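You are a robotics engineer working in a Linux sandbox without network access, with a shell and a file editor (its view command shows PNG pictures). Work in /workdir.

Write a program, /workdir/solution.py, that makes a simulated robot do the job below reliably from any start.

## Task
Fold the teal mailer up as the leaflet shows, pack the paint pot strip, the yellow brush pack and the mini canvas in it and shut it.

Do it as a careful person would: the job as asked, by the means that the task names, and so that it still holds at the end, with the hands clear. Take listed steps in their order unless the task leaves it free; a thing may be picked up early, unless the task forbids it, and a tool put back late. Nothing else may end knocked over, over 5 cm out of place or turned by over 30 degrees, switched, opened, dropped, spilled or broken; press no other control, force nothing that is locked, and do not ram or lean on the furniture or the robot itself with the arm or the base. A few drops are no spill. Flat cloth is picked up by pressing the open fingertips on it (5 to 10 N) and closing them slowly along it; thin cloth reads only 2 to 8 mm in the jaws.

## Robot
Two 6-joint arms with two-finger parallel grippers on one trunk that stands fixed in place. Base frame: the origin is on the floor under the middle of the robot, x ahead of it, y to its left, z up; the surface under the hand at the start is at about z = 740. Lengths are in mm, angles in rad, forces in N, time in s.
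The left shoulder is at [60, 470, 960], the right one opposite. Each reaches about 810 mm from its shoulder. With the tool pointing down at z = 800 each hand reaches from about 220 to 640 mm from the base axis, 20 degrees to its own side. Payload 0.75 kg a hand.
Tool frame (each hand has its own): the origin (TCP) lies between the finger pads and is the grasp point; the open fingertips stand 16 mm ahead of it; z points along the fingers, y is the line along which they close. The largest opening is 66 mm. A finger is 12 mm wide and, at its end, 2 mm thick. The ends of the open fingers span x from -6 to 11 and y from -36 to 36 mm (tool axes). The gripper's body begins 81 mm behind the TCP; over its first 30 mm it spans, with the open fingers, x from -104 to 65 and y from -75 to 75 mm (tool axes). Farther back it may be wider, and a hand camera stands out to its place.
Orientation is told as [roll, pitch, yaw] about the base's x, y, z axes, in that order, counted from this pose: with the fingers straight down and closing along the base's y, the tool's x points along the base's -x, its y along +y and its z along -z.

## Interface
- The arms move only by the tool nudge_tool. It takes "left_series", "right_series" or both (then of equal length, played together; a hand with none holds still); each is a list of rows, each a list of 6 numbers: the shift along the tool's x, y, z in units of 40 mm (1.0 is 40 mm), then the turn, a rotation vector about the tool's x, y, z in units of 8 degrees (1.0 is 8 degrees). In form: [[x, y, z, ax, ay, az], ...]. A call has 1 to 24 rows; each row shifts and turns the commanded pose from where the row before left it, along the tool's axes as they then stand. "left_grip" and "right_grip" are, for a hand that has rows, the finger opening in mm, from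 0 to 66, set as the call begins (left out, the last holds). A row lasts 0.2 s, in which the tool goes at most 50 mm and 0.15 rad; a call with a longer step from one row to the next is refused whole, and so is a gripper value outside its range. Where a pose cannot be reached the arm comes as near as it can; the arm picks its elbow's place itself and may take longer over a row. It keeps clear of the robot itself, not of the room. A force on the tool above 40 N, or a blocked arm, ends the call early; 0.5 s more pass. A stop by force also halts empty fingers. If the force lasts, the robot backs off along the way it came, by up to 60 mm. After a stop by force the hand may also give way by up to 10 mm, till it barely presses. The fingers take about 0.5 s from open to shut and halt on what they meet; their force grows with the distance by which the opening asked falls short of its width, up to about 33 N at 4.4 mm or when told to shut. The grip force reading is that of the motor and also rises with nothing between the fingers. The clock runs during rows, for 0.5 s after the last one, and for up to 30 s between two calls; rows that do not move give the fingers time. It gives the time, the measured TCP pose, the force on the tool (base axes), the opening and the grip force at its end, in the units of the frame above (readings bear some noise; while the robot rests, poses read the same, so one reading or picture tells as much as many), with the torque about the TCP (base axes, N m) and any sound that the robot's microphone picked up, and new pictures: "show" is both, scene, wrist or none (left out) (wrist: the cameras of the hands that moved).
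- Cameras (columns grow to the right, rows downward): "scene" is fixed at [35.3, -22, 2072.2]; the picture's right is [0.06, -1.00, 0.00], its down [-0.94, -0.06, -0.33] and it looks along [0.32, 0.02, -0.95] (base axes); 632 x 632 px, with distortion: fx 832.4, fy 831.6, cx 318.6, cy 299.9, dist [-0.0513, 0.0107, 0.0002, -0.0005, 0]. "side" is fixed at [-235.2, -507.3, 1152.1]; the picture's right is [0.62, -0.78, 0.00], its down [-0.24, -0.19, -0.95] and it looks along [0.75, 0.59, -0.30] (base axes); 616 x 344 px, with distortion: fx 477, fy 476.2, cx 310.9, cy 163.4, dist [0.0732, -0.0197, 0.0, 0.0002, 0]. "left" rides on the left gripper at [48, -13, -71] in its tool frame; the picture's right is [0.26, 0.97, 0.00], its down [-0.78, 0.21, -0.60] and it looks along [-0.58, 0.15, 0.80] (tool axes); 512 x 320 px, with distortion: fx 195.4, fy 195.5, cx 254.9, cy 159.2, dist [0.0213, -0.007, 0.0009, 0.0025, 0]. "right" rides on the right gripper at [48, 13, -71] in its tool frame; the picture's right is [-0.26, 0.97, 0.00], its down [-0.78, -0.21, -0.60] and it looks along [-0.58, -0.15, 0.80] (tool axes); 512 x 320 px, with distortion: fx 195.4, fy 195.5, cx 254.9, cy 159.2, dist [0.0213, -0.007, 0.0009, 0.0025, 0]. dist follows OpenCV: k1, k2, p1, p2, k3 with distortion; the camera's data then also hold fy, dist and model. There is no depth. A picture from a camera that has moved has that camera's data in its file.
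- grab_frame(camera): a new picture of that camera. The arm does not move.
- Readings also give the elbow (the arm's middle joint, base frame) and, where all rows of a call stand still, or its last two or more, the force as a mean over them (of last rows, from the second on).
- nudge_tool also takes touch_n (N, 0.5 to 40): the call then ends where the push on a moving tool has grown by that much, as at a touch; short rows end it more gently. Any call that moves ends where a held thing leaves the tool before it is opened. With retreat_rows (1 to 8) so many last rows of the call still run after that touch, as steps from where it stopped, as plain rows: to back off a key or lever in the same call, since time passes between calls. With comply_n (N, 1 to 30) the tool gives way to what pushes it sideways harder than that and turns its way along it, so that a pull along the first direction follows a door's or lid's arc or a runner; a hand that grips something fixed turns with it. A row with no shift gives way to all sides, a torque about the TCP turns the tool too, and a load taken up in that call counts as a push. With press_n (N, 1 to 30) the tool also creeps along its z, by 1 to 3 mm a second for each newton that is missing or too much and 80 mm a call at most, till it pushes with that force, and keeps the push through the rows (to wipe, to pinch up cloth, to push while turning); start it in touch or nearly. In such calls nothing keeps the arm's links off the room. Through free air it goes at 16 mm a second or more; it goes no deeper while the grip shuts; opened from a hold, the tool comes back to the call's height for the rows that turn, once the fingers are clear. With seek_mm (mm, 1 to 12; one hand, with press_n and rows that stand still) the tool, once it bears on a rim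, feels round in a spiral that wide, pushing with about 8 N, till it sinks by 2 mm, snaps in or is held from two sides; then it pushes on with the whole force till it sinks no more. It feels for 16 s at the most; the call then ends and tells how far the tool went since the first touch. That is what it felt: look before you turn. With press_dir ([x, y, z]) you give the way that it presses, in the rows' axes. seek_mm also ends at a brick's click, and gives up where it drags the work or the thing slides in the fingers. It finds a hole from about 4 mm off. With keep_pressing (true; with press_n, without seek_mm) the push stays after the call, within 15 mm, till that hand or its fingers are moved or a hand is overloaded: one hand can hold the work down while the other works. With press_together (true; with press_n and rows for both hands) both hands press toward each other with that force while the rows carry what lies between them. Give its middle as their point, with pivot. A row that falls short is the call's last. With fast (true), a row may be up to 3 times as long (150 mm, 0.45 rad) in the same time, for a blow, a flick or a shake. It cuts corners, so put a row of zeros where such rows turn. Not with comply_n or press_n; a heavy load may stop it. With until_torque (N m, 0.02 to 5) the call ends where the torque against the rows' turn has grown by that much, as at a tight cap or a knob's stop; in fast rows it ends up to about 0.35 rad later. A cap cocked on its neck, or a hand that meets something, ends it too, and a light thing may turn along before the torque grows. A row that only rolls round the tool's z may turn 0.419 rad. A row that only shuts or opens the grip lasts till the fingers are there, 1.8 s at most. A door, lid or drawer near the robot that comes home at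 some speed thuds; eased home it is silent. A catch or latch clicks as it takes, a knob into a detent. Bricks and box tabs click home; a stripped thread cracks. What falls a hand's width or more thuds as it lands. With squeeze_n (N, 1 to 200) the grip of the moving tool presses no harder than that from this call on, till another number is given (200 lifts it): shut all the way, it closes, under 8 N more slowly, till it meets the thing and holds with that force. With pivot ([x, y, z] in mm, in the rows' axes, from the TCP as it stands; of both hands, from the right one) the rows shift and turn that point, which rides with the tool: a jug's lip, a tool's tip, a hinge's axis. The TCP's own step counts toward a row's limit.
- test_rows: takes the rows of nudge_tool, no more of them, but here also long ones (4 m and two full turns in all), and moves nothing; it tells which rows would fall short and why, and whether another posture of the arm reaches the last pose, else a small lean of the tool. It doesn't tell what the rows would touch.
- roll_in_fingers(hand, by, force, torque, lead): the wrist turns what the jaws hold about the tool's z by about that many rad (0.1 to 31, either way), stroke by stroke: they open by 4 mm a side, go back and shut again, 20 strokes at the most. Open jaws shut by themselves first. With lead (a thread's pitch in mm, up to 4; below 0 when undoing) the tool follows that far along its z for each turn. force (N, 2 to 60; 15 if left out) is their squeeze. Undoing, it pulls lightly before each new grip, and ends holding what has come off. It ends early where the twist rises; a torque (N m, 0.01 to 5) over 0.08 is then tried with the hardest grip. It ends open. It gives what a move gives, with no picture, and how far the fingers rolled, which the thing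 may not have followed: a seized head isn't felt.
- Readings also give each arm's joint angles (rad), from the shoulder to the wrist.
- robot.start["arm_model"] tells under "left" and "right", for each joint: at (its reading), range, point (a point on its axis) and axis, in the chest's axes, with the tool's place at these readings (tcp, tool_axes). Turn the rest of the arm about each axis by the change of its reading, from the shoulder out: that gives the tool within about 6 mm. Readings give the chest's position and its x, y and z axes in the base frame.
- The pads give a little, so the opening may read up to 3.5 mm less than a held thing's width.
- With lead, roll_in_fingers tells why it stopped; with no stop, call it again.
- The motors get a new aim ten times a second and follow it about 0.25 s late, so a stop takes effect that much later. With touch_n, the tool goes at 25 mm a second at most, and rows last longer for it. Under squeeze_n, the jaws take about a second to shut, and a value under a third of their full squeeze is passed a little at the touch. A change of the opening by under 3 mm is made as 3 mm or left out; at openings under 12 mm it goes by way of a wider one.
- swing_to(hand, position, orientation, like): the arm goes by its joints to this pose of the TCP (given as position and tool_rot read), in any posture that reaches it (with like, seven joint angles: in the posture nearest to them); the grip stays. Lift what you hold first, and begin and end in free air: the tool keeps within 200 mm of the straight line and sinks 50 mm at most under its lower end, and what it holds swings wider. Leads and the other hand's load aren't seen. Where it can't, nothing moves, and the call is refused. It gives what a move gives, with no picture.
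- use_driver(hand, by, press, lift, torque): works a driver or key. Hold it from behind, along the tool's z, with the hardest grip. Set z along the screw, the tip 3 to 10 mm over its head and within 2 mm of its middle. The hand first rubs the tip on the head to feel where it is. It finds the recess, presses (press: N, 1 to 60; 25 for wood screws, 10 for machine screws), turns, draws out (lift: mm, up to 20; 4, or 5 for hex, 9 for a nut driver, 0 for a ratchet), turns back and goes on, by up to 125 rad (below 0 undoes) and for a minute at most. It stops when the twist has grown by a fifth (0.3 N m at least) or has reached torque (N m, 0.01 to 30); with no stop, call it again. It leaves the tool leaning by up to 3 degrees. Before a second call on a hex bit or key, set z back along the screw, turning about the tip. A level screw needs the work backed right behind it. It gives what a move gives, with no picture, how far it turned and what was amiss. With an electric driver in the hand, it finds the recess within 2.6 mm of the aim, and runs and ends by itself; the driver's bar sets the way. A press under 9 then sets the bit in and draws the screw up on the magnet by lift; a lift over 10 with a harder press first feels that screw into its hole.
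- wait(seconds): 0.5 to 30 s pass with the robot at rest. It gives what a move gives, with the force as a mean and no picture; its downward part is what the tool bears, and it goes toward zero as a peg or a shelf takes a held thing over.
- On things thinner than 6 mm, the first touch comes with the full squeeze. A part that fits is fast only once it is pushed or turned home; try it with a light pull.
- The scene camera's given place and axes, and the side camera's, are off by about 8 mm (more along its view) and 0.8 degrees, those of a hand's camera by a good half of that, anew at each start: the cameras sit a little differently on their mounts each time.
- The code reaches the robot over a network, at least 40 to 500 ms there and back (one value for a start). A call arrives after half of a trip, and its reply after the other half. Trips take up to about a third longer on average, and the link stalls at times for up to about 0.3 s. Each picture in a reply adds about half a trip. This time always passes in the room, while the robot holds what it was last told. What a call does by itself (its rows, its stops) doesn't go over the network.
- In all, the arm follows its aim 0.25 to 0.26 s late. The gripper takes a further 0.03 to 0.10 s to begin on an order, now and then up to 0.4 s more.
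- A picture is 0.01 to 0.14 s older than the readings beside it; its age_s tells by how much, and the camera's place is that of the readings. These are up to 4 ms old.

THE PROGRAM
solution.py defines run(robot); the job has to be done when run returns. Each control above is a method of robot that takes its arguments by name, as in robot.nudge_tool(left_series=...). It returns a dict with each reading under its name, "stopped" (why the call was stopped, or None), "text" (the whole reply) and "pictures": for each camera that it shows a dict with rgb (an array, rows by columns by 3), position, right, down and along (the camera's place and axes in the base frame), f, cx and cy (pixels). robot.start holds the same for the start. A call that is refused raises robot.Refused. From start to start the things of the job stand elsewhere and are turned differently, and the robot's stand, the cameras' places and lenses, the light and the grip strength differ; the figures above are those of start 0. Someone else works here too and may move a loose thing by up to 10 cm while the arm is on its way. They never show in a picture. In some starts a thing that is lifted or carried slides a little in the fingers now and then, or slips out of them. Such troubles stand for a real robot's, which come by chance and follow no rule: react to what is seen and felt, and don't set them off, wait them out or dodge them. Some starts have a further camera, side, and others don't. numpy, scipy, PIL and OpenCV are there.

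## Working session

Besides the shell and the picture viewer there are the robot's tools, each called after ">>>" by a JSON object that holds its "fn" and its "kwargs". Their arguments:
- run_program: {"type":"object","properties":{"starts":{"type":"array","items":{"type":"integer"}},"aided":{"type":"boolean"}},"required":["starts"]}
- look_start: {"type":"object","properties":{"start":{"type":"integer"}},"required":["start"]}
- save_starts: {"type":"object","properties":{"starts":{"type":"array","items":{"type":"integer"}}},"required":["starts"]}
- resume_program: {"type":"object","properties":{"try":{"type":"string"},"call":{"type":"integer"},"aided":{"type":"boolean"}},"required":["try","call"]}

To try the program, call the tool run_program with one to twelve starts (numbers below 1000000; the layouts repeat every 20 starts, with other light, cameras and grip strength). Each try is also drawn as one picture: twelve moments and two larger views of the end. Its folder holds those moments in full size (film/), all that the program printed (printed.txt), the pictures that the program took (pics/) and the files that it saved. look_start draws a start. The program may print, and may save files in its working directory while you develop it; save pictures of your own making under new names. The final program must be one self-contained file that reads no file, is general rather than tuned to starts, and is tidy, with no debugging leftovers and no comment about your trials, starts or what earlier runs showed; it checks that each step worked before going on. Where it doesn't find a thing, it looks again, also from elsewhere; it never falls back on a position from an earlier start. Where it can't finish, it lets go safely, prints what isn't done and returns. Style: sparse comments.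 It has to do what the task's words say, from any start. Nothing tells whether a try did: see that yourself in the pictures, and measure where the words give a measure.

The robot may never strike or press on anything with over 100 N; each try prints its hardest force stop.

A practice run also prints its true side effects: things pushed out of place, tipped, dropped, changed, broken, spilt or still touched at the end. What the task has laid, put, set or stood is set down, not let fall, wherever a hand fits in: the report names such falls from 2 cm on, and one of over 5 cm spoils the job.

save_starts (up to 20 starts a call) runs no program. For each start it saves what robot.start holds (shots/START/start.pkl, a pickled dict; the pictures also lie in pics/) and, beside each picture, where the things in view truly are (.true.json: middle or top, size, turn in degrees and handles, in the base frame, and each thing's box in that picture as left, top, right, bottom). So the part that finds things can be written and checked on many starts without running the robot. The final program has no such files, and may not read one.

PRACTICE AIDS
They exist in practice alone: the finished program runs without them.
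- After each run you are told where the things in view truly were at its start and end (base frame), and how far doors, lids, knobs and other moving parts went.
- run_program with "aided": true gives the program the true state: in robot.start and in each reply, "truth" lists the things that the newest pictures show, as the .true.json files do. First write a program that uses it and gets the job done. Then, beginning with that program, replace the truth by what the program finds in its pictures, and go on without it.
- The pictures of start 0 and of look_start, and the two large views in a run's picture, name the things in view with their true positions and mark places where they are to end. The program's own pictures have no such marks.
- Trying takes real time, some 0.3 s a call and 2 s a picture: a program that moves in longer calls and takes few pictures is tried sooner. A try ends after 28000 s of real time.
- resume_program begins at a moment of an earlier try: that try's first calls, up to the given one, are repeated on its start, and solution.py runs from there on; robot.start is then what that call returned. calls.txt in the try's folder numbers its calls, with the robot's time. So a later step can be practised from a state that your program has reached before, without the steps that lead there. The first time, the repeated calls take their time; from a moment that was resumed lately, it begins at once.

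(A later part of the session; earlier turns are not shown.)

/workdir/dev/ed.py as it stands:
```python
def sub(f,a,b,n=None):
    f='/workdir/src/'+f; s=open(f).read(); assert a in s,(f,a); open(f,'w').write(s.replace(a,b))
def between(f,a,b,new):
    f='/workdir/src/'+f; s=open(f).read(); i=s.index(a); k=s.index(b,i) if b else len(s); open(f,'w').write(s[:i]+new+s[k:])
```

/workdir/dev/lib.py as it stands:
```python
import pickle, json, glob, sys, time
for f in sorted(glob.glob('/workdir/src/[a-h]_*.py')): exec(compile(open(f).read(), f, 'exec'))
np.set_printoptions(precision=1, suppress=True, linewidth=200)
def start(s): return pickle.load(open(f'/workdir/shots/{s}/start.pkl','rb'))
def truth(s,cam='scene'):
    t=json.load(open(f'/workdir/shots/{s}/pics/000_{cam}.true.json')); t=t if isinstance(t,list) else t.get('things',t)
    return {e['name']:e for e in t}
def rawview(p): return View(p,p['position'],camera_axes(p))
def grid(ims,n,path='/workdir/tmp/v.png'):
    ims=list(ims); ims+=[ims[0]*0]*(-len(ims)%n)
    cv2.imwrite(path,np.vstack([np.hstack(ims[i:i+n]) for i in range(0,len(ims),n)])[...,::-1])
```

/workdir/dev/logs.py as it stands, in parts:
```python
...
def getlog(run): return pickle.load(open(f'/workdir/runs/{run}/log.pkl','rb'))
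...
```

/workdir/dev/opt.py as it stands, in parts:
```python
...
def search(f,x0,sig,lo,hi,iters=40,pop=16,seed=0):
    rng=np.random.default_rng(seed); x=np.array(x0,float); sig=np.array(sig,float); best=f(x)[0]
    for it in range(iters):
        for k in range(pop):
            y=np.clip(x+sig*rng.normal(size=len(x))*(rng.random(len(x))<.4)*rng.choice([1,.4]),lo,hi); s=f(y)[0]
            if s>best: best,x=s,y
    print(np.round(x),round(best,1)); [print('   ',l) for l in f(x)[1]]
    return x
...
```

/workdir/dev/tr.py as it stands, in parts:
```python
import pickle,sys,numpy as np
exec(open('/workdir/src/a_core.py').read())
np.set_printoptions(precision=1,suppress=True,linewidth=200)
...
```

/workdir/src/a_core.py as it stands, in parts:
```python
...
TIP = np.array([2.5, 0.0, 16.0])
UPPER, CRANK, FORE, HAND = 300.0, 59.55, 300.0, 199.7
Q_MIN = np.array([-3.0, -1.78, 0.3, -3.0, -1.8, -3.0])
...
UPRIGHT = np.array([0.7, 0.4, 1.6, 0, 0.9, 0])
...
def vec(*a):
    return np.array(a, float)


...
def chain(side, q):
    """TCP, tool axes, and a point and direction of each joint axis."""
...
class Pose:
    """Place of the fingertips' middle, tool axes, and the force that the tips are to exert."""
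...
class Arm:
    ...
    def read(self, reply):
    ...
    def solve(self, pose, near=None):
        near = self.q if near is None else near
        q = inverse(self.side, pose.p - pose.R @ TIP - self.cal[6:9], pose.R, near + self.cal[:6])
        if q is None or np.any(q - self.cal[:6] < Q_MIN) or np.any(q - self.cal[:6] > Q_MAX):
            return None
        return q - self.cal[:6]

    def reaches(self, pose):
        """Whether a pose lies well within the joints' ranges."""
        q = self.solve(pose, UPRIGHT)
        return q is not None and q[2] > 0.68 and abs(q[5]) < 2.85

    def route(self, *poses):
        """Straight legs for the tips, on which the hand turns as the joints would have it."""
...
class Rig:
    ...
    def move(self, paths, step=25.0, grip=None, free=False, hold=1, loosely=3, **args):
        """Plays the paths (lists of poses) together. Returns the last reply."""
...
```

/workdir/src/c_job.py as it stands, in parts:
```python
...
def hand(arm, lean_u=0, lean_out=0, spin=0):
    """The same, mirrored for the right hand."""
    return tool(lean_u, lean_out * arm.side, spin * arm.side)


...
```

```bash
cd /workdir && cat > tmp/t7.py <<'EOF'
exec(open('/workdir/dev/logs.py').read())
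np.set_printoptions(precision=2, suppress=True, linewidth=200)
run,h,a,b=sys.argv[1],sys.argv[2],int(sys.argv[3]),int(sys.argv[4])
for e in getlog(run):
    if e['name']!='grab_frame' and a<=e['n']<=b:
        d=e[h]
        print(e['n'],e['where'][-1][:9].ljust(9),'q',np.round(np.degrees(d['q'])).astype(int),'cmd-q',np.degrees(d['cmd']-d['q']),'aim-q',np.degrees(d['aim']-d['q']),d['way'].astype(int),np.round(d['felt']).astype(int))
EOF
python3 tmp/t7.py 060_start2 left 1 90
```

```text
1 swing     q [ 76 -12 111   0  81   6] cmd-q [ 0.22 -1.09  0.12  0.08 -0.25 -0.49] aim-q [-0.03 -0.04  0.45  0.01 -0.29 -0.24] [ 1 -1  1  1 -1 -1] [ 1 -4  2]
2 swing     q [ 76 -12 111   0  81   6] cmd-q [ 0.2  -1.02 -0.03  0.08 -0.18 -0.4 ] aim-q [-0.05  0.03  0.3   0.01 -0.22 -0.15] [ 1 -1  1  1 -1 -1] [ 0 -4  2]
4 calibrate q [ 44   7 102   8  64  21] cmd-q [-0.25 -0.37 -1.32 -0.04  0.2   0.1 ] aim-q [ 0.   -0.12 -0.2  -0.18  0.21 -0.15] [-1  1 -1  1 -1  1] [-3  3 -1]
5 calibrate q [ 50  22  97 -21  50  81] cmd-q [ 0.28 -0.29 -1.34 -0.29  0.25  0.57] aim-q [ 0.03  0.09 -0.17 -0.05  0.11  0.37] [ 1  1 -1 -1  1  1] [-3  4  0]
6 calibrate q [ 28  21 121  68  50 -95] cmd-q [-0.28 -0.39 -0.9   0.29  0.28 -0.44] aim-q [-0.03 -0.12  0.21  0.29 -0.11 -0.22] [-1  1 -1 -1  1 -1] [-4  1  1]
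7 calibrate q [  31   24   98   22   51 -108] cmd-q [ 0.26 -0.5  -0.98 -0.09 -0.04 -0.4 ] aim-q [ 0.01 -0.12  0.16 -0.14 -0.12 -0.11] [ 1  1 -1 -1 -1 -1] [-4  3  0]
8 calibrate q [ 51  28  95   0  59 -10] cmd-q [ 0.23 -0.39 -1.12 -0.1   0.32  0.52] aim-q [-0.03  0.05 -0.05 -0.03  0.18  0.25] [ 1  1 -1 -1  1  1] [-3  4  1]
9 calibrate q [ 58  21 109 -26  43  91] cmd-q [ 0.29 -0.47 -0.07 -0.3   0.17  0.08] aim-q [ 0.05 -0.09  0.19 -0.09 -0.02 -0.28] [ 1  1  1 -1  1  1] [ 1 -1  2]
10 calibrate q [ 23  32 103  63  62 -39] cmd-q [-0.11 -0.5  -0.81  0.48  0.17 -0.27] aim-q [ 0.14 -0.05  0.19  0.15 -0.23  0.07] [-1  1 -1  1  1 -1] [-4  1  2]
11 calibrate q [ 40  26  95  26  68 -73] cmd-q [ 0.15 -1.69 -0.24 -0.19  0.32 -0.53] aim-q [-0.13  0.05 -0.06 -0.2   0.24 -0.21] [ 1 -1  1 -1 -1 -1] [ 4 -4 -1]
12 calibrate q [ 76 -13 113   0  82   5] cmd-q [ 0.15 -0.99 -1.02 -0.09  0.13  0.37] aim-q [-0.08  0.07  0.04  0.07 -0.02  0.13] [ 1 -1 -1 -1  1  1] [ 1  0 -3]
16 locate    q [ 19 -19 118  -1  82  19] cmd-q [-0.05  0.23 -1.44 -0.05  0.03  0.22] aim-q [ 0.19  0.42 -0.39  0.08 -0.12 -0.07] [-1  1 -1 -1 -1  1] [-3  2 -2]
21 locate    q [ 20 -19 118  -1  82  19] cmd-q [ 0.18 -0.03 -1.25  0.17 -0.07 -0.2 ] aim-q [-0.06  0.03 -0.08  0.27 -0.17 -0.45] [ 1  1 -1 -1 -1  1] [-2  2 -2]
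25 locate    q [12 14 80 -1 87 11] cmd-q [-0.37 -0.45 -1.12  0.33 -0.06 -0.66] aim-q [-0.19 -0.17  0.09  0.24 -0.16 -0.23] [-1  1 -1  1  1 -1] [-6  1 -2]
30 travel    q [12 14 80 -1 87 11] cmd-q [-0.35 -0.44 -0.98  0.37  0.01 -0.76] aim-q [-0.17  0.01  0.22  0.29  0.07 -0.33] [-1  1 -1  1  1 -1] [-4  1 -1]
31 travel    q [12 14 80 -1 87 11] cmd-q [-0.35 -0.48 -0.91  0.37 -0.02 -0.76] aim-q [-0.17 -0.02  0.3   0.29  0.04 -0.33] [-1  1 -1  1  1 -1] [-3  0 -1]
33 take      q [12 14 79 -1 87 11] cmd-q [-0.28 -0.47 -0.89  0.26 -0.02 -0.69] aim-q [-0.1  -0.02  0.31  0.17  0.04 -0.25] [-1  1 -1  1  1 -1] [-3  0 -1]
34 take      q [12 14 79 -1 87 11] cmd-q [-0.28 -0.49 -0.86  0.26 -0.03 -0.68] aim-q [-0.1  -0.04  0.34  0.18  0.03 -0.25] [-1  1 -1  1  1 -1] [-4  0 -1]
35 take      q [12 14 79 -1 87 11] cmd-q [-0.27 -0.51 -0.83  0.26 -0.04 -0.68] aim-q [-0.09 -0.06  0.37  0.18  0.02 -0.25] [-1  1 -1  1  1 -1] [-3  1  0]
36 take      q [12 14 79 -1 87 11] cmd-q [-0.25 -0.55 -0.76  0.26 -0.07 -0.66] aim-q [-0.07 -0.1   0.44  0.18 -0.01 -0.23] [-1  1 -1  1  1 -1] [-2  0 -1]
38 take      q [12 14 79 -1 87 11] cmd-q [-0.25 -0.57 -0.72  0.26 -0.1  -0.66] aim-q [-0.07 -0.11  0.48  0.18 -0.04 -0.23] [-1  1 -1  1  1 -1] [-3  0  0]
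39 take      q [12 14 79 -1 87 11] cmd-q [-0.24 -0.56 -0.72  0.26 -0.09 -0.64] aim-q [-0.06 -0.11  0.48  0.18 -0.04 -0.21] [-1  1 -1  1  1 -1] [-2  0  0]
40 take      q [12 14 79 -1 87 11] cmd-q [-0.23 -0.6  -0.67  0.26 -0.11 -0.64] aim-q [-0.05 -0.15  0.54  0.18 -0.05 -0.21] [-1  1 -1  1  1 -1] [-2  0 -1]
41 take      q [12 14 79 -1 87 11] cmd-q [-0.22 -0.6  -0.69  0.26 -0.09 -0.63] aim-q [-0.04 -0.15  0.51  0.18 -0.03 -0.2 ] [-1  1 -1  1  1 -1] [-1  0  0]
42 travel    q [12 14 79 -1 87 11] cmd-q [-0.22 -0.64 -0.63  0.26 -0.11 -0.62] aim-q [-0.03 -0.19  0.57  0.18 -0.05 -0.19] [-1  1 -1  1  1 -1] [-2  0  0]
43 travel    q [12 14 79 -1 87 11] cmd-q [-0.2  -0.66 -0.63  0.26 -0.1  -0.61] aim-q [-0.02 -0.2   0.57  0.18 -0.04 -0.17] [-1  1 -1  1  1 -1] [-1  0 -1]
44 set_down  q [12 14 79 -1 87 11] cmd-q [-0.2  -0.66 -0.63  0.26 -0.1  -0.61] aim-q [-0.02 -0.2   0.57  0.18 -0.04 -0.17] [-1  1 -1  1  1 -1] [-1  0  0]
45 set_down  q [12 14 79 -1 87 11] cmd-q [-0.2  -0.66 -0.65  0.26 -0.08 -0.61] aim-q [-0.02 -0.2   0.56  0.18 -0.02 -0.17] [-1  1 -1  1  1 -1] [-1  0  0]
46 set_down  q [12 14 79 -1 87 11] cmd-q [-0.2  -0.68 -0.62  0.26 -0.09 -0.6 ] aim-q [-0.02 -0.22  0.59  0.18 -0.03 -0.17] [-1  1 -1  1  1 -1] [-1  1  0]
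47 set_down  q [12 14 79 -1 87 11] cmd-q [-0.2  -0.68 -0.62  0.26 -0.09 -0.6 ] aim-q [-0.02 -0.22  0.59  0.18 -0.03 -0.17] [-1  1 -1  1  1 -1] [-1  0  0]
49 survey    q [ -6 -22 142  24  66 -93] cmd-q [-0.42 -0.6  -0.01  0.55  0.06 -0.68] aim-q [-0.17  0.13  0.24  0.18  0.04 -0.17] [-1 -1  1  1 -1 -1] [3 0 0]
53 slide     q [ 52   0 141   0  37  -7] cmd-q [ 0.11 -0.16 -0.85  0.11 -0.35  0.11] aim-q [-0.05 -0.02  0.12  0.05 -0.37  0.03] [ 1  1 -1 -1 -1  1] [-2  3  1]
54 slide     q [ 52  12 143   0  24  -7] cmd-q [-0.08  0.12  0.13  0.43 -0.35 -0.66] aim-q [-0.22  0.3   0.08  0.19 -0.24 -0.1 ] [ 1  1  1  1 -1 -1] [ 1 -1  2]
55 slide     q [ 52  12 143   0  23  -6] cmd-q [-0.57 -0.21  0.12  0.74 -0.3  -0.91] aim-q [-0.22 -0.14  0.05  0.43 -0.11 -0.31] [-1  1  1  1 -1 -1] [ 0 -2  2]
56 slide     q [ 52  12 143   0  23  -7] cmd-q [-0.5  -0.21  0.08  0.74 -0.26 -0.85] aim-q [-0.16 -0.    0.01  0.42 -0.06 -0.25] [-1  1  1  1 -1 -1] [0 0 1]
57 slide     q [ 52  12 143   0  23  -7] cmd-q [-0.51 -0.2   0.05  0.74 -0.24 -0.85] aim-q [-0.16  0.01 -0.02  0.42 -0.05 -0.25] [-1  1  1  1 -1 -1] [0 0 1]
58 slide     q [ 51  13 143   1  23  -8] cmd-q [-0.16  1.55  0.36 -0.41 -1.58  0.1 ] aim-q [ 0.26  1.68  0.26 -0.84 -1.36  0.81] [-1  1  1  1 -1 -1] [ 0 -1  2]
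59 slide     q [ 46  24 118   3  36 -45] cmd-q [-0.28  0.99 -0.55  0.24 -1.03 -0.62] aim-q [ 0.14  1.23  0.34 -0.2  -0.97  0.09] [-1  1 -1  1  1 -1] [-3  3  2]
60 slide     q [ 46  25 116   3  37 -47] cmd-q [-0.38  0.98 -0.75  0.2  -0.76 -0.61] aim-q [ 0.04  1.23  0.16 -0.24 -0.7   0.1 ] [-1  1 -1  1  1 -1] [-3  3  0]
61 slide     q [ 46  23 115   3  39 -47] cmd-q [ 0.15 -0.28 -0.48  0.08 -0.9   0.1 ] aim-q [ 0.11  1.15  0.43 -0.08 -0.84  0.07] [ 1 -1 -1 -1  1  1] [ 0  1 -3]
62 slide     q [ 46  14 113   2  51 -46] cmd-q [ 0.16 -0.61 -0.04 -0.01 -1.27  0.45] aim-q [ 0.12  0.76  0.94 -0.18 -1.21  0.42] [ 1 -1 -1 -1  1  1] [ 0  1 -3]
63 survey    q [ 25 -20 139  25  55 -65] cmd-q [-0.7  -0.21  1.22  0.61 -1.11 -1.32] aim-q [-0.3   0.41  1.29  0.03 -0.92 -0.66] [-1 -1  1  1  1 -1] [ 3 -2  0]
67 slide     q [ 52   4 134   1  40 -16] cmd-q [ 0.29  1.19 -0.67 -0.31 -1.13  0.75] aim-q [ 0.25  1.21  0.08 -0.41 -0.8   0.65] [ 1  1 -1 -1 -1  1] [-2  3  2]
68 slide     q [ 52  14 136   2  28 -17] cmd-q [ 0.22  1.07  0.6   0.13 -1.47 -0.38] aim-q [ 0.1   1.    0.35 -0.24 -1.02  0.35] [ 1  1  1  1 -1 -1] [0 0 2]
69 slide     q [ 52  15 136   2  28 -17] cmd-q [ 0.23  0.99  0.6  -0.41 -1.53  0.75] aim-q [ 0.07  0.8   0.23 -0.35 -0.96  0.48] [ 1  1  1 -1 -1  1] [0 0 1]
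70 slide     q [ 52  15 136   2  28 -17] cmd-q [ 0.23  1.05  0.65 -0.46 -1.66  0.79] aim-q [ 0.05  0.74  0.2  -0.28 -0.97  0.4 ] [ 1  1  1 -1 -1  1] [ 1 -1  1]
71 slide     q [ 52  15 136   1  28 -17] cmd-q [ 0.25  1.08  0.62 -0.5  -1.71  0.86] aim-q [ 0.05  0.65  0.1  -0.22 -0.9   0.35] [ 1  1  1 -1 -1  1] [ 1 -1  1]
72 slide     q [ 53  16 137   1  25 -17] cmd-q [ 0.21  1.79  0.25  0.1  -1.39 -0.19] aim-q [-0.    1.25 -0.32 -0.06 -0.46  0.26] [ 1  1  1  1 -1 -1] [ 1 -1  2]
73 slide     q [ 46  26 117   3  36 -48] cmd-q [-0.19  1.18 -0.63  0.06 -1.07  0.01] aim-q [ 0.24  0.72 -0.07 -0.11 -0.51  0.46] [-1  1 -1  1  1 -1] [-4  2  1]
74 slide     q [ 46  24 116   3  38 -47] cmd-q [ 0.22 -0.2  -0.26 -0.01 -1.48  0.11] aim-q [ 0.    0.72  0.31  0.34 -0.92 -0.53] [ 1 -1 -1 -1  1  1] [ 0  2 -4]
75 slide     q [ 46  15 114   2  50 -46] cmd-q [ 0.25 -0.29  0.06 -0.19 -1.73  0.53] aim-q [ 0.04  0.57  0.7   0.16 -1.17 -0.1 ] [ 1 -1 -1 -1  1  1] [ 1  1 -2]
76 survey    q [ 24 -20 140  25  54 -65] cmd-q [-0.19  0.26  0.71  0.28 -1.17 -0.53] aim-q [ 0.23  0.38  0.29 -0.06 -0.48 -0.07] [-1 -1  1  1  1 -1] [ 1 -2 -1]
80 slide     q [ 55   9 127   1  42 -23] cmd-q [ 0.27  1.13 -0.21 -0.24 -1.46  0.22] aim-q [ 0.01  0.49  0.23  0.06 -0.43 -0.36] [ 1  1 -1 -1 -1  1] [0 2 0]
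81 slide     q [ 55  18 129   2  31 -24] cmd-q [ 0.05  1.44  0.59  0.01 -2.03 -0.19] aim-q [-0.22  0.7  -0.13 -0.16 -0.88  0.35] [ 1  1  1  1 -1 -1] [-1 -1  1]
82 slide     q [ 54  19 129   2  31 -24] cmd-q [-0.09  1.43 -0.38 -0.58 -1.67  0.96] aim-q [ 0.29  0.57 -0.07 -0.27 -0.39  0.44] [-1  1 -1 -1 -1  1] [-2  3  1]
83 slide     q [ 55  19 129   1  30 -23] cmd-q [ 0.32  1.43 -0.37  0.3  -1.11 -0.03] aim-q [ 0.08  0.46 -0.03  0.71  0.29 -0.67] [ 1  1 -1 -1 -1  1] [-1  2  2]
84 slide     q [ 55  19 128   2  31 -24] cmd-q [ 0.23  1.35 -0.31  0.2  -1.51 -0.37] aim-q [-0.03  0.25  0.04  0.08 -0.6   0.05] [ 1  1 -1  1  1 -1] [-2  3  2]
85 slide     q [ 55  20 129   2  30 -24] cmd-q [ 0.18  2.34  0.47  0.44 -2.14 -0.35] aim-q [-0.07  1.16 -0.2   0.29 -0.79  0.05] [ 1  1  1  1 -1 -1] [ 0 -2  2]
86 slide     q [ 46  26 117   3  36 -47] cmd-q [-0.26  1.78 -0.1   0.2  -1.92 -0.54] aim-q [ 0.01  0.65  0.26  0.04 -0.88 -0.14] [-1  1 -1  1  1 -1] [-4  2  1]
87 slide     q [ 46  24 117   3  38 -47] cmd-q [ 0.25  0.45 -0.12 -0.22 -1.67  0.51] aim-q [-0.    0.88  0.26  0.06 -0.63 -0.02] [ 1 -1 -1 -1  1  1] [-1  1 -3]
88 slide     q [ 46  14 114   2  50 -47] cmd-q [ 0.28  0.22  0.46 -0.38 -2.06  0.7 ] aim-q [ 0.02  0.59  0.9  -0.11 -1.03  0.17] [ 1 -1 -1 -1  1  1] [ 0  1 -2]
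89 survey    q [ 24 -20 139  25  55 -65] cmd-q [ 0.11  1.17  1.42  0.4  -2.39 -0.84] aim-q [ 0.38  0.81  0.87  0.1  -1.23 -0.46] [-1 -1  1  1  1 -1] [ 3 -2  1]
```

```bash
cd /workdir && cat > tmp/t8.py <<'EOF'
exec(open('/workdir/dev/logs.py').read())
import collections
C=collections.Counter()
for run in sys.argv[1:]:
  for e in getlog(run):
    for l in e['text'].splitlines():
        if not re.match(r'(t:|left_|right_|chest|pictur|truth|scene|side|left|right)',l):
            k=re.sub(r'[-\d.]+','#',l)[:200]; C[k]+=1
            if C[k]<4: print(run,e['n'],e['where'],l[:250])
for k,v in C.items(): print(v,k)
EOF
python3 tmp/t8.py 060_start2 060_start5 060_start16 060_start19; python3 - <<'EOF'
import pickle
for e in pickle.load(open('/workdir/runs/060_start2/log.pkl','rb')):
    if e['n'] in (54,58): print(e['text'])
EOF
```

```text
060_start2 3 ['calibrate', 'sight_from_scene'] taken
060_start2 13 ['calibrate', 'sight_from_scene'] taken
060_start2 14 ['locate', 'locate'] taken
060_start16 311 ['fold_side_wall', 'seat_wall'] heard: click, click
060_start16 338 ['fold_side_wall', 'seat_wall'] stopped in row 3 (right hand): the held thing left the tool; the commanded pose is now the measured one
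060_start16 345 ['fold_side_wall', 'seat_wall'] heard: click, click
259 taken
2 heard: click, click
1 stopped in row # (right hand): the held thing left the tool; the commanded pose is now the measured one
t: 110.3
left_position: [217.5, 269.8, 771.9]
left_tool_rot: [0.003, -0.035, -1.018]
left_contact_force: [1.0, -1.0, 2.4]
left_moment: [0.02, 0.03, 0.03]
left_width: 0.0
left_grasp_force: 23.3
left_joint angles: [0.904, 0.201, 0.0, 2.494, 0.002, 0.412, -0.115]
left_elbow: [133.1, 376.9, 1241.9]
right_position: [421.9, -58.0, 772.2]
right_tool_rot: [0.035, -0.154, 2.088]
right_contact_force: [0.6, 1.3, 2.2]
right_moment: [-0.07, 0.03, -0.03]
right_width: 0.0
right_grasp_force: 23.9
right_joint angles: [0.792, 0.913, 0.0, 1.093, 0.173, 1.133, -1.372]
right_elbow: [251.9, -275.0, 1096.1]
left joints allow a turn about the tool's z of: [2.967, -3.142]
right joints allow a turn about the tool's z of: [4.363, -1.571]
chest position: [-0.2, -0.1, 960.1]
chest axes: [[1.0, 0.0, 0.0], [0.0, 1.0, 0.0], [0.0, 0.0, 1.0]]
t: 115.1
left_position: [217.0, 271.5, 766.6]
left_tool_rot: [-0.005, -0.03, -1.009]
left_contact_force: [0.5, -1.2, 2.1]
left_moment: [0.05, 0.01, 0.01]
left_width: 0.0
left_grasp_force: 23.8
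left_joint angles: [0.895, 0.22, 0.0, 2.496, 0.023, 0.396, -0.136]
left_elbow: [137.0, 373.1, 1240.1]
left hand out of reach, approached as far as the arm can: row 2 (row 2: the arm would meet the robot's body; short by 4.0 mm and 0.0 rad)
right_position: [420.6, -59.3, 763.3]
right_tool_rot: [0.042, -0.147, 2.087]
right_contact_force: [1.3, 0.1, 8.1]
right_moment: [-0.1, 0.0, -0.07]
right_width: 0.0
right_grasp_force: 23.3
right_joint angles: [0.794, 0.929, 0.0, 1.094, 0.169, 1.124, -1.37]
right_elbow: [253.1, -273.2, 1091.9]
left joints allow a turn about the tool's z of: [2.967, 0.0]
right joints allow a turn about the tool's z of: [4.363, -1.571]
chest position: [-0.3, -0.1, 960.1]
chest axes: [[1.0, 0.0, 0.0001], [0.0, 1.0, 0.0], [-0.0001, 0.0, 1.0]]
```

```bash
cd /workdir && python3 - <<'EOF'
import pickle,glob
for f in sorted(glob.glob('/workdir/runs/0[456]*/log.pkl')):
  for e in pickle.load(open(f,'rb')):
    for l in e.get('text','').splitlines():
        if 'out of reach' in l: print(f.split('/')[-2],e['n'],e.get('where'),l[:230])
EOF
grep -n "front wall" runs/060_start5/lines.txt; awk '$1>=140 && $1<=215' runs/060_start5/lines.txt | cut -c1-170
```

```text
045_start16 141 None left hand out of reach, approached as far as the arm can: row 1 (row 1: the arm would meet the robot's body; short by 6.0 mm and 0.0 rad)
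045_start16 176 None right hand out of reach, approached as far as the arm can: row 12 (row 12: the arm would meet the robot's body; short by 21.0 mm and 0.0 rad)
045_start16 179 None right hand out of reach, approached as far as the arm can: row 1 (row 1: the arm would meet the robot's body; short by 3.0 mm and 0.017 rad)
060_start2 58 ['attempt', 'slide'] left hand out of reach, approached as far as the arm can: row 2 (row 2: the arm would meet the robot's body; short by 4.0 mm and 0.0 rad)
060_start2 85 ['attempt', 'slide'] left hand out of reach, approached as far as the arm can: row 3 (row 3: the arm would meet the robot's body; short by 5.0 mm and 0.0 rad)
167:  187 > the front wall
212:233 front wall [413  13   0] err[0 0 0] 
213:  233 > the front wall
257:278 front wall [413  13   0] err[1 0 0] 
258:  278 > the front wall
302:323 front wall [414  15   0] err[1 0 0] 
  140 fold_back_wall/sweep L [ 53 115 109] e[4 1 2] F[ 0  3 14] w2.0 | R [-16  18   3] e[0 0 0] F[ 0  1 21] w0.0 | box [-1  1  1] t0 z0 bw=91 llw=-3 lid=8
  141 fold_back_wall/unpress R [-20  14  14] e[-1 -1  0] F[ 3  4 -3] w0.0 | box [-1  1  0] t0 z1 bw=91 llw=-3 lid=8
  142 fold_back_wall/unpress R [-21  13  24] e[-1 -1  0] F[ 2  4 -4] w0.0 | box [-1  1  0] t0 z1 bw=91 llw=-3 lid=8
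  143 attempt/fold_back_wall R [ -82 -239  172] e[-2  1  2] F[3 3 0] w0.0 | box [-2  1  0] t0 z1 bw=91 llw=-3 lid=8
  144 fold_back_wall/sweep L [ 27 113 104] e[5 0 3] F[0 4 8] w2.0 | box [-2  0 -1] t0 z0 bw=108 llw=-14 lid=7
  145 fold_back_wall/sweep L [ -2 112  88] e[-2 -1 -1] F[1 1 4] w2.0 | box [-2 -1 -1] t0 z0 bw=131 llw=-20
  146 fold_back_wall/sweep L [-18 111  74] e[3 0 5] F[2 1 6] w2.4 | box [-2 -1 -1] t0 z0 bw=138 llw=-22 lid=10
  147 attempt/fold_back_wall R [  -1 -181  170] e[-1 -1  0] F[-5 -3  0] w0.0 | box [-2 -1 -1] t0 z0 bw=140 lbe=-9 llw=-23 lid=8
  148 attempt/fold_back_wall R [ 32 -19  37] e[ 1  1 -2] F[0 2 1] w0.0 | box [-2 -1 -1] t0 z0 bw=140 lbe=-9 llw=-23 lid=7 rbe=-9
  149 fold_back_wall/bear_down L [-22 111  69] e[ 2 -1  4] F[2 0 0] w2.0 | R [ 28 -21  28] e[ 7 -1  0] F[ 6  5 13] w0.0 | box [-2 -1 -1] t0 z0 bw=145 lbe=-18 llw=-25 lid=
  150 fold_back_wall/bear_down L [-27 111  63] e[ 2 -1  4] F[2 1 0] w2.0 | R [ 26 -21  25] e[ 6 -1  0] F[ 5  4 18] w0.0 | box [-2 -1 -1] t0 z0 bw=149 lbe=-30 llw=-27 lid=
  151 fold_back_wall/bear_down L [-34 111  52] e[ 0 -1  1] F[0 3 7] w2.0 | R [ 23 -21  20] e[ 5 -1 -2] F[ 4  3 18] w0.0 | box [-2 -1 -1] t0 z0 bw=157 lbe=-58 llw=-27 rbe=
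  152 fold_back_wall/bear_down L [-36 110  46] e[ 0 -1  2] F[-1  3  6] w2.0 | R [ 22 -22  16] e[ 5 -2 -2] F[ 5  5 16] w0.0 | box [-3 -1 -1] t0 z0 bw=161 lbe=-74 llw=-28 r
  153 fold_back_wall/bear_down R [ 22 -22  17] e[ 5 -2 -1] F[2 1 2] w0.0 | box [-3 -2 -1] t0 z0 bw=161 lbe=-75 llw=-27 rbe=-75
  155 attempt/fold_back_wall R [ -61 -241  150] e[-1 -1  0] F[3 3 0] w0.0 | box [-3 -2 -2] t0 z0 bw=160 lbe=-72 llw=-26 tf=-4
  156 ease/sweep L [ 13 111  96] e[-2 -1 -1] F[-3  1  4] w2.0 | box [-5 -1 -3] t0 z0 bw=123 lbe=-41 llw=-17
  157 ease/sweep L [ 68 112 108] e[ 0 -2  0] F[ 3 -2  0] w2.0 | box [-6  1 -5] t2 z4 bw=88 lbe=-41 llw=7
  158 attempt/fold_back_wall L [ 68 112 109] e[ 0 -2  1] F[-1  0 -2] w59.8 | box [-6  1 -4] t0 z0 bw=87 lbe=-41 llw=5
  159 attempt/fold_back_wall L [ 70 183 138] e[-1 -1  1] F[ 3 -2 -4] w59.8 | box [-6  1 -4] t0 z0 lbe=-41 llw=5
  160 attempt/survey L [-18 266 160] e[1 0 0] F[ 4 -1 -1] w59.8 | R [ -83 -298  170] e[-1 -2  0] F[ 4  2 -1] w0.0 | box [-6  1 -4] t0 z0 lbe=-41 llw=5
  161 attempt/survey L [-56 303 169] e[ 1  0 -1] F[ 4 -1  1] w59.8 | R [ -84 -299  170] e[-2 -2  0] F[3 2 0] w0.0 | box [-6  1 -4] t0 z0 llw=5 rbe=-41
164 back wall [325   5  -2] err[0 0 0] bw=87/87 lbe=-41/-42 rbe=-41/-39
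  164 > placing the blank again
  165 attempt/slide L [ -9 190  70] e[1 0 0] F[-2  4  0] w0.0 | R [ -10 -190   71] e[0 0 1] F[-3 -3  0] w0.0 | box [0 0 0] t0 z0 lbe=-41 llw=5 rbe=-41
  166 attempt/slide L [-11 190  13] e[-1  0  0] F[1 0 3] w0.0 | R [  -9 -190   14] e[1 0 1] F[1 1 1] w0.0 | box [0 0 0] t0 z0 lbe=-41 rbe=-41
  167 attempt/slide L [-14 192   3] e[-4  2 -1] F[-3  2 13] w0.0 | R [ -12 -194    3] e[-2 -4 -1] F[-1 -2 13] w0.0 | box [0 0 0] t0 z1 lbe=-41 llw=5 rbe=-41
  168 attempt/slide L [-15 190   3] e[-2 -2  0] F[-6  2 12] w0.0 | R [ -15 -193    3] e[-3  2  0] F[-10  -2  10] w0.0 | box [-15  -2  -1] t0 z1 lbe=-41 rbe=-41
  169 attempt/slide L [-13 189  12] e[ 1 -2  0] F[ 1  0 -3] w0.0 | R [ -13 -191   13] e[-1  3  0] F[ 0  1 -4] w0.0 | box [-14  -2  -1] t0 z0 lbe=-41 rbe=-41
  170 attempt/slide L [-15 190  83] e[-1 -2  0] F[ 0 -1 -3] w0.0 | R [ -13 -192   80] e[-1  2 -3] F[ 1  0 -2] w0.0 | box [-14  -2  -1] t0 z0 lbe=-41 llw=5 rbe=-41
  171 attempt/survey L [-69 301 170] e[1 1 0] F[ 4 -2 -1] w0.0 | R [ -70 -302  171] e[ 0 -2  1] F[4 2 0] w0.0 | box [-14  -2  -1] t0 z0 llw=5 rbe=-41
174 placing blank agai [400  10  -1] err[1 0 0] 
  174 > placing the blank again
  175 attempt/slide L [ -9 191  70] e[1 1 0] F[-3  3  1] w0.0 | R [ -12 -191   70] e[-2 -1  0] F[-4 -4  0] w0.0 | box [1 0 0] t0 z0 lbe=-41 llw=5 rbe=-41
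  176 attempt/slide L [ -9 189  14] e[ 1 -1  1] F[2 0 2] w0.0 | R [ -11 -191   12] e[-1 -1 -1] F[1 0 2] w0.0 | box [1 0 0] t0 z0 lbe=-41 llw=5 rbe=-41
  177 attempt/slide L [-11 189  12] e[-1 -1 -1] F[1 0 0] w0.0 | R [ -11 -191   12] e[-1 -1 -1] F[-3 -2  1] w0.0 | box [1 0 0] t0 z0 lbe=-41 llw=5 rbe=-41
  178 attempt/slide R [ -11 -191   12] e[-1 -1 -1] F[-4 -4  1] w0.0 | box [1 0 0] t0 z0 lbe=-41 llw=5 rbe=-41
  179 attempt/slide R [ -10 -189   13] e[0 1 0] F[ 0  0 -3] w0.0 | box [1 0 0] t0 z0 lbe=-41 rbe=-41
  180 attempt/slide L [-13 191   3] e[-3  1 -1] F[-2  2 16] w0.0 | R [ -13 -192    3] e[-3 -2 -1] F[ 0 -1 12] w0.0 | box [1 0 0] t0 z1 lbe=-41 llw=5 rbe=-41
  181 attempt/slide L [-15 191   3] e[-1 -1  0] F[-8  4 12] w0.0 | R [ -15 -192    3] e[-2  0  0] F[-9 -4 13] w0.0 | box [-2 -1  0] t0 z1 lbe=-41 rbe=-41
  182 attempt/slide L [-13 191  12] e[ 0 -1  0] F[-1  0 -2] w0.0 | R [ -13 -191   12] e[ 0  2 -1] F[-1  0 -3] w0.0 | box [-1 -1  0] t0 z0 lbe=-41 rbe=-41
  183 attempt/slide L [-13 190  82] e[ 0 -2 -1] F[ 0  0 -2] w0.0 | R [ -14 -191   83] e[-1  1  0] F[ 0 -1 -3] w0.0 | box [-1 -1  0] t0 z0 lbe=-41 llw=5 rbe=-41
  184 attempt/survey L [-70 300 170] e[0 0 0] F[ 4 -2 -1] w0.0 | R [ -70 -297  171] e[0 3 1] F[4 2 0] w0.0 | box [-1 -1  0] t0 z0 llw=5 rbe=-41
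187 placing blank agai [412  12   0] err[1 0 0] 
  187 > the front wall
  188 attempt/fold_front_wall L [-100   63  131] e[0 3 1] F[-2  4  0] w36.0 | R [  -9 -171  101] e[ 1 -1  1] F[-4 -2  0] w0.0 | box [1 0 0] t0 z0 llw=5 rbe=-41
  189 fold_front_wall/press R [  21 -130   51] e[ 1 -2  1] F[-3 -3  2] w0.0 | box [1 0 0] t0 z0 bw=86 llw=5 rbe=-41
  190 fold_front_wall/press R [  21 -129   13] e[ 1 -1 -1] F[-2 -2  1] w0.0 | box [1 0 0] t0 z0 bw=86 llw=5 rbe=-41
  191 fold_front_wall/press R [  19 -128   12] e[-1  0 -2] F[ 4  4 -2] w0.0 | box [1 0 0] t0 z0 bw=86 llw=5 rbe=-41
  192 fold_front_wall/press R [  19 -128   14] e[-1  0  0] F[ 0  0 -3] w0.0 | box [1 0 0] t0 z0 bw=86 llw=5 rbe=-41
  193 fold_front_wall/press R [  18 -129    3] e[-2 -1  0] F[-1 -3  8] w0.0 | box [1 1 0] t0 z0 bw=86 llw=5 rbe=-41
  194 fold_front_wall/press R [  18 -129    3] e[0 0 0] F[ 0  1 20] w0.0 | box [1 1 0] t0 z0 bw=86 llw=5 rbe=-41
  195 fold_front_wall/peel L [-109  -73   64] e[ 0 -1 -1] F[-3  9  0] w36.0 | box [1 1 0] t0 z0 bw=86 rbe=-41
  196 fold_front_wall/peel L [-108  -72   13] e[2 0 0] F[-1  1  1] w36.0 | box [1 1 0] t0 z0 bw=86 rbe=-41
  197 fold_front_wall/peel L [-110  -71    4] e[-2  1 -1] F[-1  1  9] w35.7 | box [1 1 0] t0 z0 bw=86 rbe=-41
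  198 fold_front_wall/peel L [-101  -73    4] e[ 2 -1  0] F[-10   3   7] w38.4 | R [  18 -129    2] e[ 0  0 -1] F[11  1 20] w0.0 | box [1 1 0] t0 z0 bw=86 rbe=-41
  199 fold_front_wall/peel L [-101  -73    4] e[ 1 -1  0] F[-8 -3 13] w37.7 | R [  18 -129    2] e[ 0  0 -1] F[10  2 18] w0.0 | box [1 1 0] t0 z0 bw=86 rbe=-41
  200 peel/sweep L [-100  -72   11] e[ 0  0 -3] F[-12   3  -5] w38.8 | R [  18 -129    2] e[ 0  0 -1] F[10  1 20] w0.0 | box [1 1 0] t0 z1 bw=86 fw=6 rbe=-41
  201 peel/sweep L [-53 -59  34] e[42 14  5] F[ 1 -2 -3] w36.0 | R [  18 -129    2] e[0 0 0] F[ 9  0 21] w0.0 | box [1 1 0] t0 z0 bw=86 rbe=-41
  202 peel/sweep L [-63 -59  33] e[ 23  14 -10] F[-4  8  0] w36.0 | R [  17 -129    3] e[-1  0  0] F[ 4 -1 10] w0.0 | box [0 1 0] t0 z0 bw=86 rbe=-41
  203 peel/sweep L [-63 -62  39] e[  9  11 -16] F[-4 10  1] w36.0 | R [  17 -129    3] e[-1  0  0] F[ 0 -1 12] w0.0 | box [0 1 0] t0 z0 bw=86 rbe=-41
  204 fold_front_wall/peel L [-63 -62  87] e[ 0  0 -1] F[ 0  0 -3] w36.0 | R [  17 -129    3] e[-1  0  0] F[-1  0 12] w0.0 | box [0 1 0] t0 z0 bw=86 rbe=-41
  205 fold_front_wall/peel L [-110  -72   64] e[ 0  0 -1] F[  4 -10  -1] w36.0 | box [0 1 0] t0 z0 bw=86 rbe=-41
  206 fold_front_wall/peel L [-109  -72   15] e[0 0 2] F[ 0 -2  1] w36.0 | box [0 1 0] t0 z0 bw=86 rbe=-41
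  207 fold_front_wall/peel L [-110  -71    4] e[-2  1 -1] F[-5 10  6] w36.0 | box [0 1 0] t0 z0 bw=86 rbe=-41
  208 fold_front_wall/peel L [-102  -72    4] e[1 0 0] F[-12   8   6] w38.4 | R [  17 -129    2] e[-1  0 -1] F[ 9 -3 24] w0.0 | box [0 1 0] t0 z0 bw=86 rbe=-41
  209 fold_front_wall/peel L [-102  -72    4] e[1 0 0] F[-9 -2 14] w38.1 | R [  17 -129    2] e[-1  0 -1] F[10 -2 24] w0.0 | box [0 1 0] t0 z0 bw=86 rbe=-41
  210 peel/sweep L [-101  -72   11] e[ 0  0 -3] F[-10   2  -5] w38.8 | R [  17 -129    2] e[-1  0 -1] F[ 8 -3 25] w0.0 | box [0 1 0] t0 z1 bw=86 fw=7 rbe=-41
  211 peel/sweep L [-53 -60  39] e[43 12 11] F[-1  3 -2] w36.0 | R [  17 -129    3] e[-1  0  0] F[ 9 -2 24] w0.0 | box [0 1 0] t0 z1 bw=86 rbe=-41
  212 peel/sweep L [-63 -58  32] e[ 23  14 -10] F[-4  9  3] w36.0 | R [  17 -129    3] e[-1  0  0] F[ 3  0 13] w0.0 | box [0 1 0] t0 z0 bw=86 rbe=-41
  213 peel/sweep L [-64 -61  38] e[  9  11 -16] F[-4  9  2] w36.0 | R [  17 -129    3] e[-1  0  0] F[ 1  0 12] w0.0 | box [0 1 0] t0 z0 bw=86 rbe=-41
  214 fold_front_wall/peel L [-64 -61  88] e[0 1 0] F[ 0  0 -2] w36.0 | R [  17 -129    3] e[-1  0  0] F[-1  0 13] w0.0 | box [0 1 0] t0 z0 bw=86 rbe=-41
  215 fold_front_wall/peel L [-109  -72   64] e[ 1  0 -1] F[  4 -10  -2] w36.0 | box [0 1 0] t0 z0 bw=86 rbe=-41
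```

```bash
cd /workdir && cat dev/dry.py && cat > dev/e1.py <<'EOF'


def experiment(j):
    arm = j.right
    for lean, spin in ((0, -90), (8, -90), (0, 0), (0, -45), (-10, -90)):
        j.move({arm: arm.route(Pose((330, -150, 900), hand(arm, lean, 0, spin)))}, grip={arm: 0}, free=True)
        p0, R0 = chain(arm.side, arm.command)[:2]
        out = []
        for x in range(200, 300, 10):
            a = R0.T @ (vec(x, -150, 900) - p0) / 40; b = R0.T @ vec(0, 0, 750 - 900) / 40
            t = j.robot.test_rows(right_series=[a.tolist() + [0, 0, 0], b.tolist() + [0, 0, 0]])['text']
            m = re.search(r'short by ([\d.]+)', t)
            out.append('%d:%s' % (x, 750 + float(m.group(1)) if m else '-'))
        print(lean, spin, ' '.join(out))
    print(t)
EOF
dev/mk e1
```

```text
import sys, json
exec(open('/workdir/solution.py').read()); exec(open('/workdir/dev/hand.py').read())
class Rb:
    class Refused(Exception): pass
class Dry(Job):
    """Kinematic dry run: prints the tightest clearances and wrist angles of each move."""
    def __init__(s,start,check):
        rb=Rb(); rb.start=pickle.load(open(f'/workdir/shots/{start}/start.pkl','rb')); super().__init__(rb)
        T={}
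        for cam in ('scene','left','right'):
            t=json.load(open(f'/workdir/shots/{start}/pics/000_{cam}.true.json')); T.update({e['name']:e for e in (t if isinstance(t,list) else t.get('things',t))})
        m=T['teal mailer']; s.p0=vec(*m['centre'][:2],(m['yaw']+270)%360-180); s.true={n:vec(*T[n]['centre'][:2],T[n]['yaw']) for n in SIZES}
        s.trace={a:[] for a in s.arms}; s.n=0; s.check=check; s.last=None; s.seen=dict(s.angles)
        for a in s.arms:
            def rt(pose,near,a=a,f=a.row_to):
                q,row=f(pose,near); s.trace[a].append((pose,q)); return q,row
            a.row_to=rt
    def calibrate(s):
        s.place=s.p0
        for a in s.arms: s.swing(a,s.parked(a))
    def swing(s,a,pose): a.q=a.solve(pose); a.restart(a.q); a.lost=False
    def survey(s):
        s.seen=dict(s.angles); s.move({a:a.route(s.ready(a)) for a in s.arms},step=35,free=True)
    def glance(s): pass
    def locate(s,n): return s.true[n]
    def spot(s,a,n,p,*k,**kk): s.true[n]=p; return p
    def slid(s,*a): return np.zeros(3)
    def check_held(s,*a): pass
    def pinch(s,a,w): a.width=2
    def seat_wall(s,a): super().seat_wall(a); return True
    def attempt(s,what,action):
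        try: action(); s.survey()
        except Failed as e: print('  FAIL',what,e,[(f.name,f.lineno) for f in traceback.extract_tb(e.__traceback__)][1:]); raise
    def call(s,name,**k):
        s.n+=1
        if name=='nudge_tool':
            st=[f for f in traceback.extract_stack() if f.name not in('call','move','reach')]; line=st[-1]
            worst={};msg=''
            for a in s.arms: a.width=k.get(a.name+'_grip',a.width)
            N=max(map(len,s.trace.values()))
            for i in sorted(set(range(N-1,-1,-2))) if s.check else []:
                for n,d in clearances({a:s.trace[a][i][0] if s.trace[a] else a.goal for a in s.arms},{a:a.width for a in s.arms},s.place,s.seen if line.name not in('sweep','bear_down') else None).items():
                    if n[2]=='f' and (d>-2.5 or line.name in('seat_wall','shut_lid') or n.endswith('table') and d>-4): continue
                    worst[n]=min(d,worst.get(n,1e9))
            for a in s.arms:
                if s.trace[a]:
                    Q=np.degrees([a.q]+[q for p,q in s.trace[a]]); a.q=s.trace[a][-1][1]
                    if np.abs(Q[:,4]).min()<12 or np.abs(np.diff(Q,axis=0)).max()>16 or Q[:,2].min()<32 or np.abs(Q[:,[3,5]]).max()>165: msg+=' %s J5min %.0f jump %.0f elbow %.0f J46 %.0f'%(a.name,np.abs(Q[:,4]).min(),np.abs(np.diff(Q,axis=0)).max(),Q[:,2].min(),np.abs(Q[:,[3,5]]).max())
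                s.trace[a]=[]
            bad=sorted((d,n) for n,d in worst.items() if d<8)[:2]
            if (bad or msg) and s.last!=(st[-2].lineno,line.lineno): print(' ',s.n,st[-2].name,st[-2].lineno,line.name,line.lineno,' '.join('%s %.0f'%(n,d) for d,n in bad),msg); s.last=st[-2].lineno,line.lineno
        return {'stopped':None,'text':'','pictures':{}}
for st in eval(sys.argv[1]):
    j=Dry(st,len(sys.argv)>2)
    try: j.work(); print('done',st,j.n,[d for d in j.done[:0]],{ab(n):np.round(p) for n,p in j.items.items()})
    except Failed as e: print('failed',st,e)
```

>>> {"fn": "run_program", "kwargs": {"starts": [5], "aided": true}}

```text
start 5: the program ran to its end; ended at 23 s after 56 calls; force stops 0; side effects: none; picture: runs/061_start5/film.png
truly, at the start (base frame, mm): teal mailer middle [328.0, 46.0, 741.0], turned -78.0 degrees; paint pot strip middle [654.0, 282.0, 749.0], turned -146.0 degrees; teal mailer inside top [332.0, 47.0, 743.0], turned -78.0 degrees; yellow brush pack middle [612.0, -151.0, 748.0], turned -59.0 degrees; mini canvas middle [430.0, -272.0, 748.0], turned -96.0 degrees; teal mailer left back ear middle [389.0, 190.0, 741.0], turned to 0.0 degrees (shut 90.0, open 0.0); teal mailer left outer wall middle [300.0, 176.0, 741.0], turned to 0.0 degrees (shut 90.0, open 0.0); teal mailer left wall top middle [293.0, 208.0, 741.0], turned to 0.0 degrees (shut 90.0, open 0.0); teal mailer left lid wing middle [481.0, 197.0, 741.0], turned to 0.0 degrees (shut 90.0, open 0.0); teal mailer back wall middle [417.0, 66.0, 741.0], turned to -0.0 degrees (shut 90.0, open 0.0); teal mailer left inner wall middle [286.0, 240.0, 741.0], turned to 0.0 degrees (shut 90.0, open 0.0); teal mailer lid middle [505.0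, 85.0, 741.0], turned to -0.0 degrees (shut 90.0, open 0.0); teal mailer left front ear middle [213.0, 151.0, 741.0], turned to -0.0 degrees (shut 90.0, open 0.0); teal mailer front wall middle [240.0, 27.0, 741.0], turned to 0.0 degrees (shut 90.0, open 0.0); teal mailer tuck flap middle [588.0, 104.0, 741.0], turned to -0.0 degrees (shut 90.0, open 0.0); teal mailer right back ear middle [443.0, -59.0, 741.0], turned to 0.0 degrees (shut 90.0, open 0.0)
truly, at the end (base frame, mm): teal mailer middle [328.0, 46.0, 741.0], turned -78.0 degrees; paint pot strip middle [654.0, 282.0, 749.0], turned -146.0 degrees; teal mailer inside top [332.0, 47.0, 743.0], turned -78.0 degrees; yellow brush pack middle [612.0, -151.0, 748.0], turned -59.0 degrees; mini canvas middle [430.0, -272.0, 748.0], turned -96.0 degrees; teal mailer right inner wall middle [371.0, -147.0, 741.0], turned to 0.0 degrees (shut 90.0, open 0.0); teal mailer right wall top middle [364.0, -116.0, 741.0], turned to 0.0 degrees (shut 90.0, open 0.0); teal mailer right outer wall middle [357.0, -84.0, 741.0], turned to 0.0 degrees (shut 90.0, open 0.0); teal mailer right front ear middle [268.0, -97.0, 741.0], turned to -0.0 degrees (shut 90.0, open 0.0); teal mailer left back ear middle [389.0, 190.0, 741.0], turned to 0.0 degrees (shut 90.0, open 0.0); teal mailer right back ear middle [443.0, -59.0, 741.0], turned to 0.0 degrees (shut 90.0, open 0.0); teal mailer left outer wall middle [300.0, 176.0, 741.0], turned to 0.0 degrees (shut 90.0, open 0.0); teal mailer left wall top middle [293.0, 208.0, 741.0], turned to 0.0 degrees (shut 90.0, open 0.0); teal mailer left lid wing middle [481.0, 197.0, 741.0], turned to 0.0 degrees (shut 90.0, open 0.0); teal mailer back wall middle [417.0, 66.0, 741.0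], turned to -0.0 degrees (shut 90.0, open 0.0); teal mailer left inner wall middle [286.0, 240.0, 741.0], turned to 0.0 degrees (shut 90.0, open 0.0)
truly, parts that move: teal mailer left back ear turns from 90 (shut) to 0 (open) degrees: 0 at the start, 0 to 0 on the way, 0 at the end; teal mailer left outer wall turns from 90 (shut) to 0 (open) degrees: 0 at the start, 0 to 0 on the way, 0 at the end; teal mailer left wall top turns from 90 (shut) to 0 (open) degrees: 0 at the start, 0 to 0 on the way, 0 at the end; teal mailer left lid wing turns from 90 (shut) to 0 (open) degrees: 0 at the start, 0 to 0 on the way, 0 at the end; teal mailer back wall turns from 90 (shut) to 0 (open) degrees: -0 at the start, -0 to -0 on the way, -0 at the end; teal mailer left inner wall turns from 90 (shut) to 0 (open) degrees: 0 at the start, 0 to 0 on the way, 0 at the end; teal mailer lid turns from 90 (shut) to 0 (open) degrees: -0 at the start, -0 to -0 on the way, -0 at the end; teal mailer left front ear turns from 90 (shut) to 0 (open) degrees: -0 at the start, -0 to -0 on the way, -0 at the end
0 -90 200:805.0 210:765.0 220:765.0 230:765.0 240:766.0 250:765.0 260:- 270:- 280:- 290:-
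8 -90 200:762.0 210:761.0 220:759.0 230:758.0 240:756.0 250:- 260:- 270:- 280:- 290:-
0 0 200:800.0 210:769.0 220:769.0 230:769.0 240:761.0 250:- 260:- 270:- 280:- 290:-
0 -45 200:818.0 210:798.0 220:769.0 230:765.0 240:765.0 250:- 260:- 270:- 280:- 290:-
-10 -90 200:818.0 210:798.0 220:781.0 230:781.0 240:780.0 250:780.0 260:780.0 270:758.0 280:- 290:-
every row is in reach
6 FINISHED
```

```bash
cd /workdir && python3 - <<'EOF'
exec(open('/workdir/dev/ed.py').read())
sub('a_core.py','''        """Whether a pose lies well within the joints' ranges."""
        q = self.solve(pose, UPRIGHT)
        return q is not None and q[2] > 0.68 and abs(q[5]) < 2.85
''','''        """Whether a pose lies well within the joints' ranges, with the hand clear of the robot's stand."""
        q = self.solve(pose, UPRIGHT)
        if q is None or q[2] < 0.68 or abs(q[5]) > 2.85:
            return False
        p, R = chain(self.side, q)[:2]
        return all(x > STAND_EDGE or z > STAND_TOP for x, _, z in p + HAND_CORNERS @ R.T)
''')
sub('a_core.py','''UPPER, CRANK''','''HAND_CORNERS = np.array([(x, y, -81) for x in (-40, 40) for y in (-75, 75)] + [(70, 0, -71), (-104, 0, -100), (0, 0, 0)])
STAND_EDGE, STAND_TOP = 190.0, 858.0
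UPPER, CRANK''') if 'HAND_CORNERS = ' not in open('src/a_core.py').read() else None
s=open('src/a_core.py').read()
EOF
grep -n "HAND_CORNERS\|STAND_EDGE" src/a_core.py
```

```text
15:HAND_CORNERS = np.array([(x, y, -81) for x in (-40, 40) for y in (-75, 75)] + [(70, 0, -71), (-104, 0, -100), (0, 0, 0)])
16:STAND_EDGE, STAND_TOP = 190.0, 858.0
103:    upper, crank = np.hypot(HAND_CORNERS = np.array([(x, y, -81) for x in (-40, 40) for y in (-75, 75)] + [(70, 0, -71), (-104, 0, -100), (0, 0, 0)])
104:STAND_EDGE, STAND_TOP = 190.0, 858.0
184:        return all(x > STAND_EDGE or z > STAND_TOP for x, _, z in p + HAND_CORNERS @ R.T)
```

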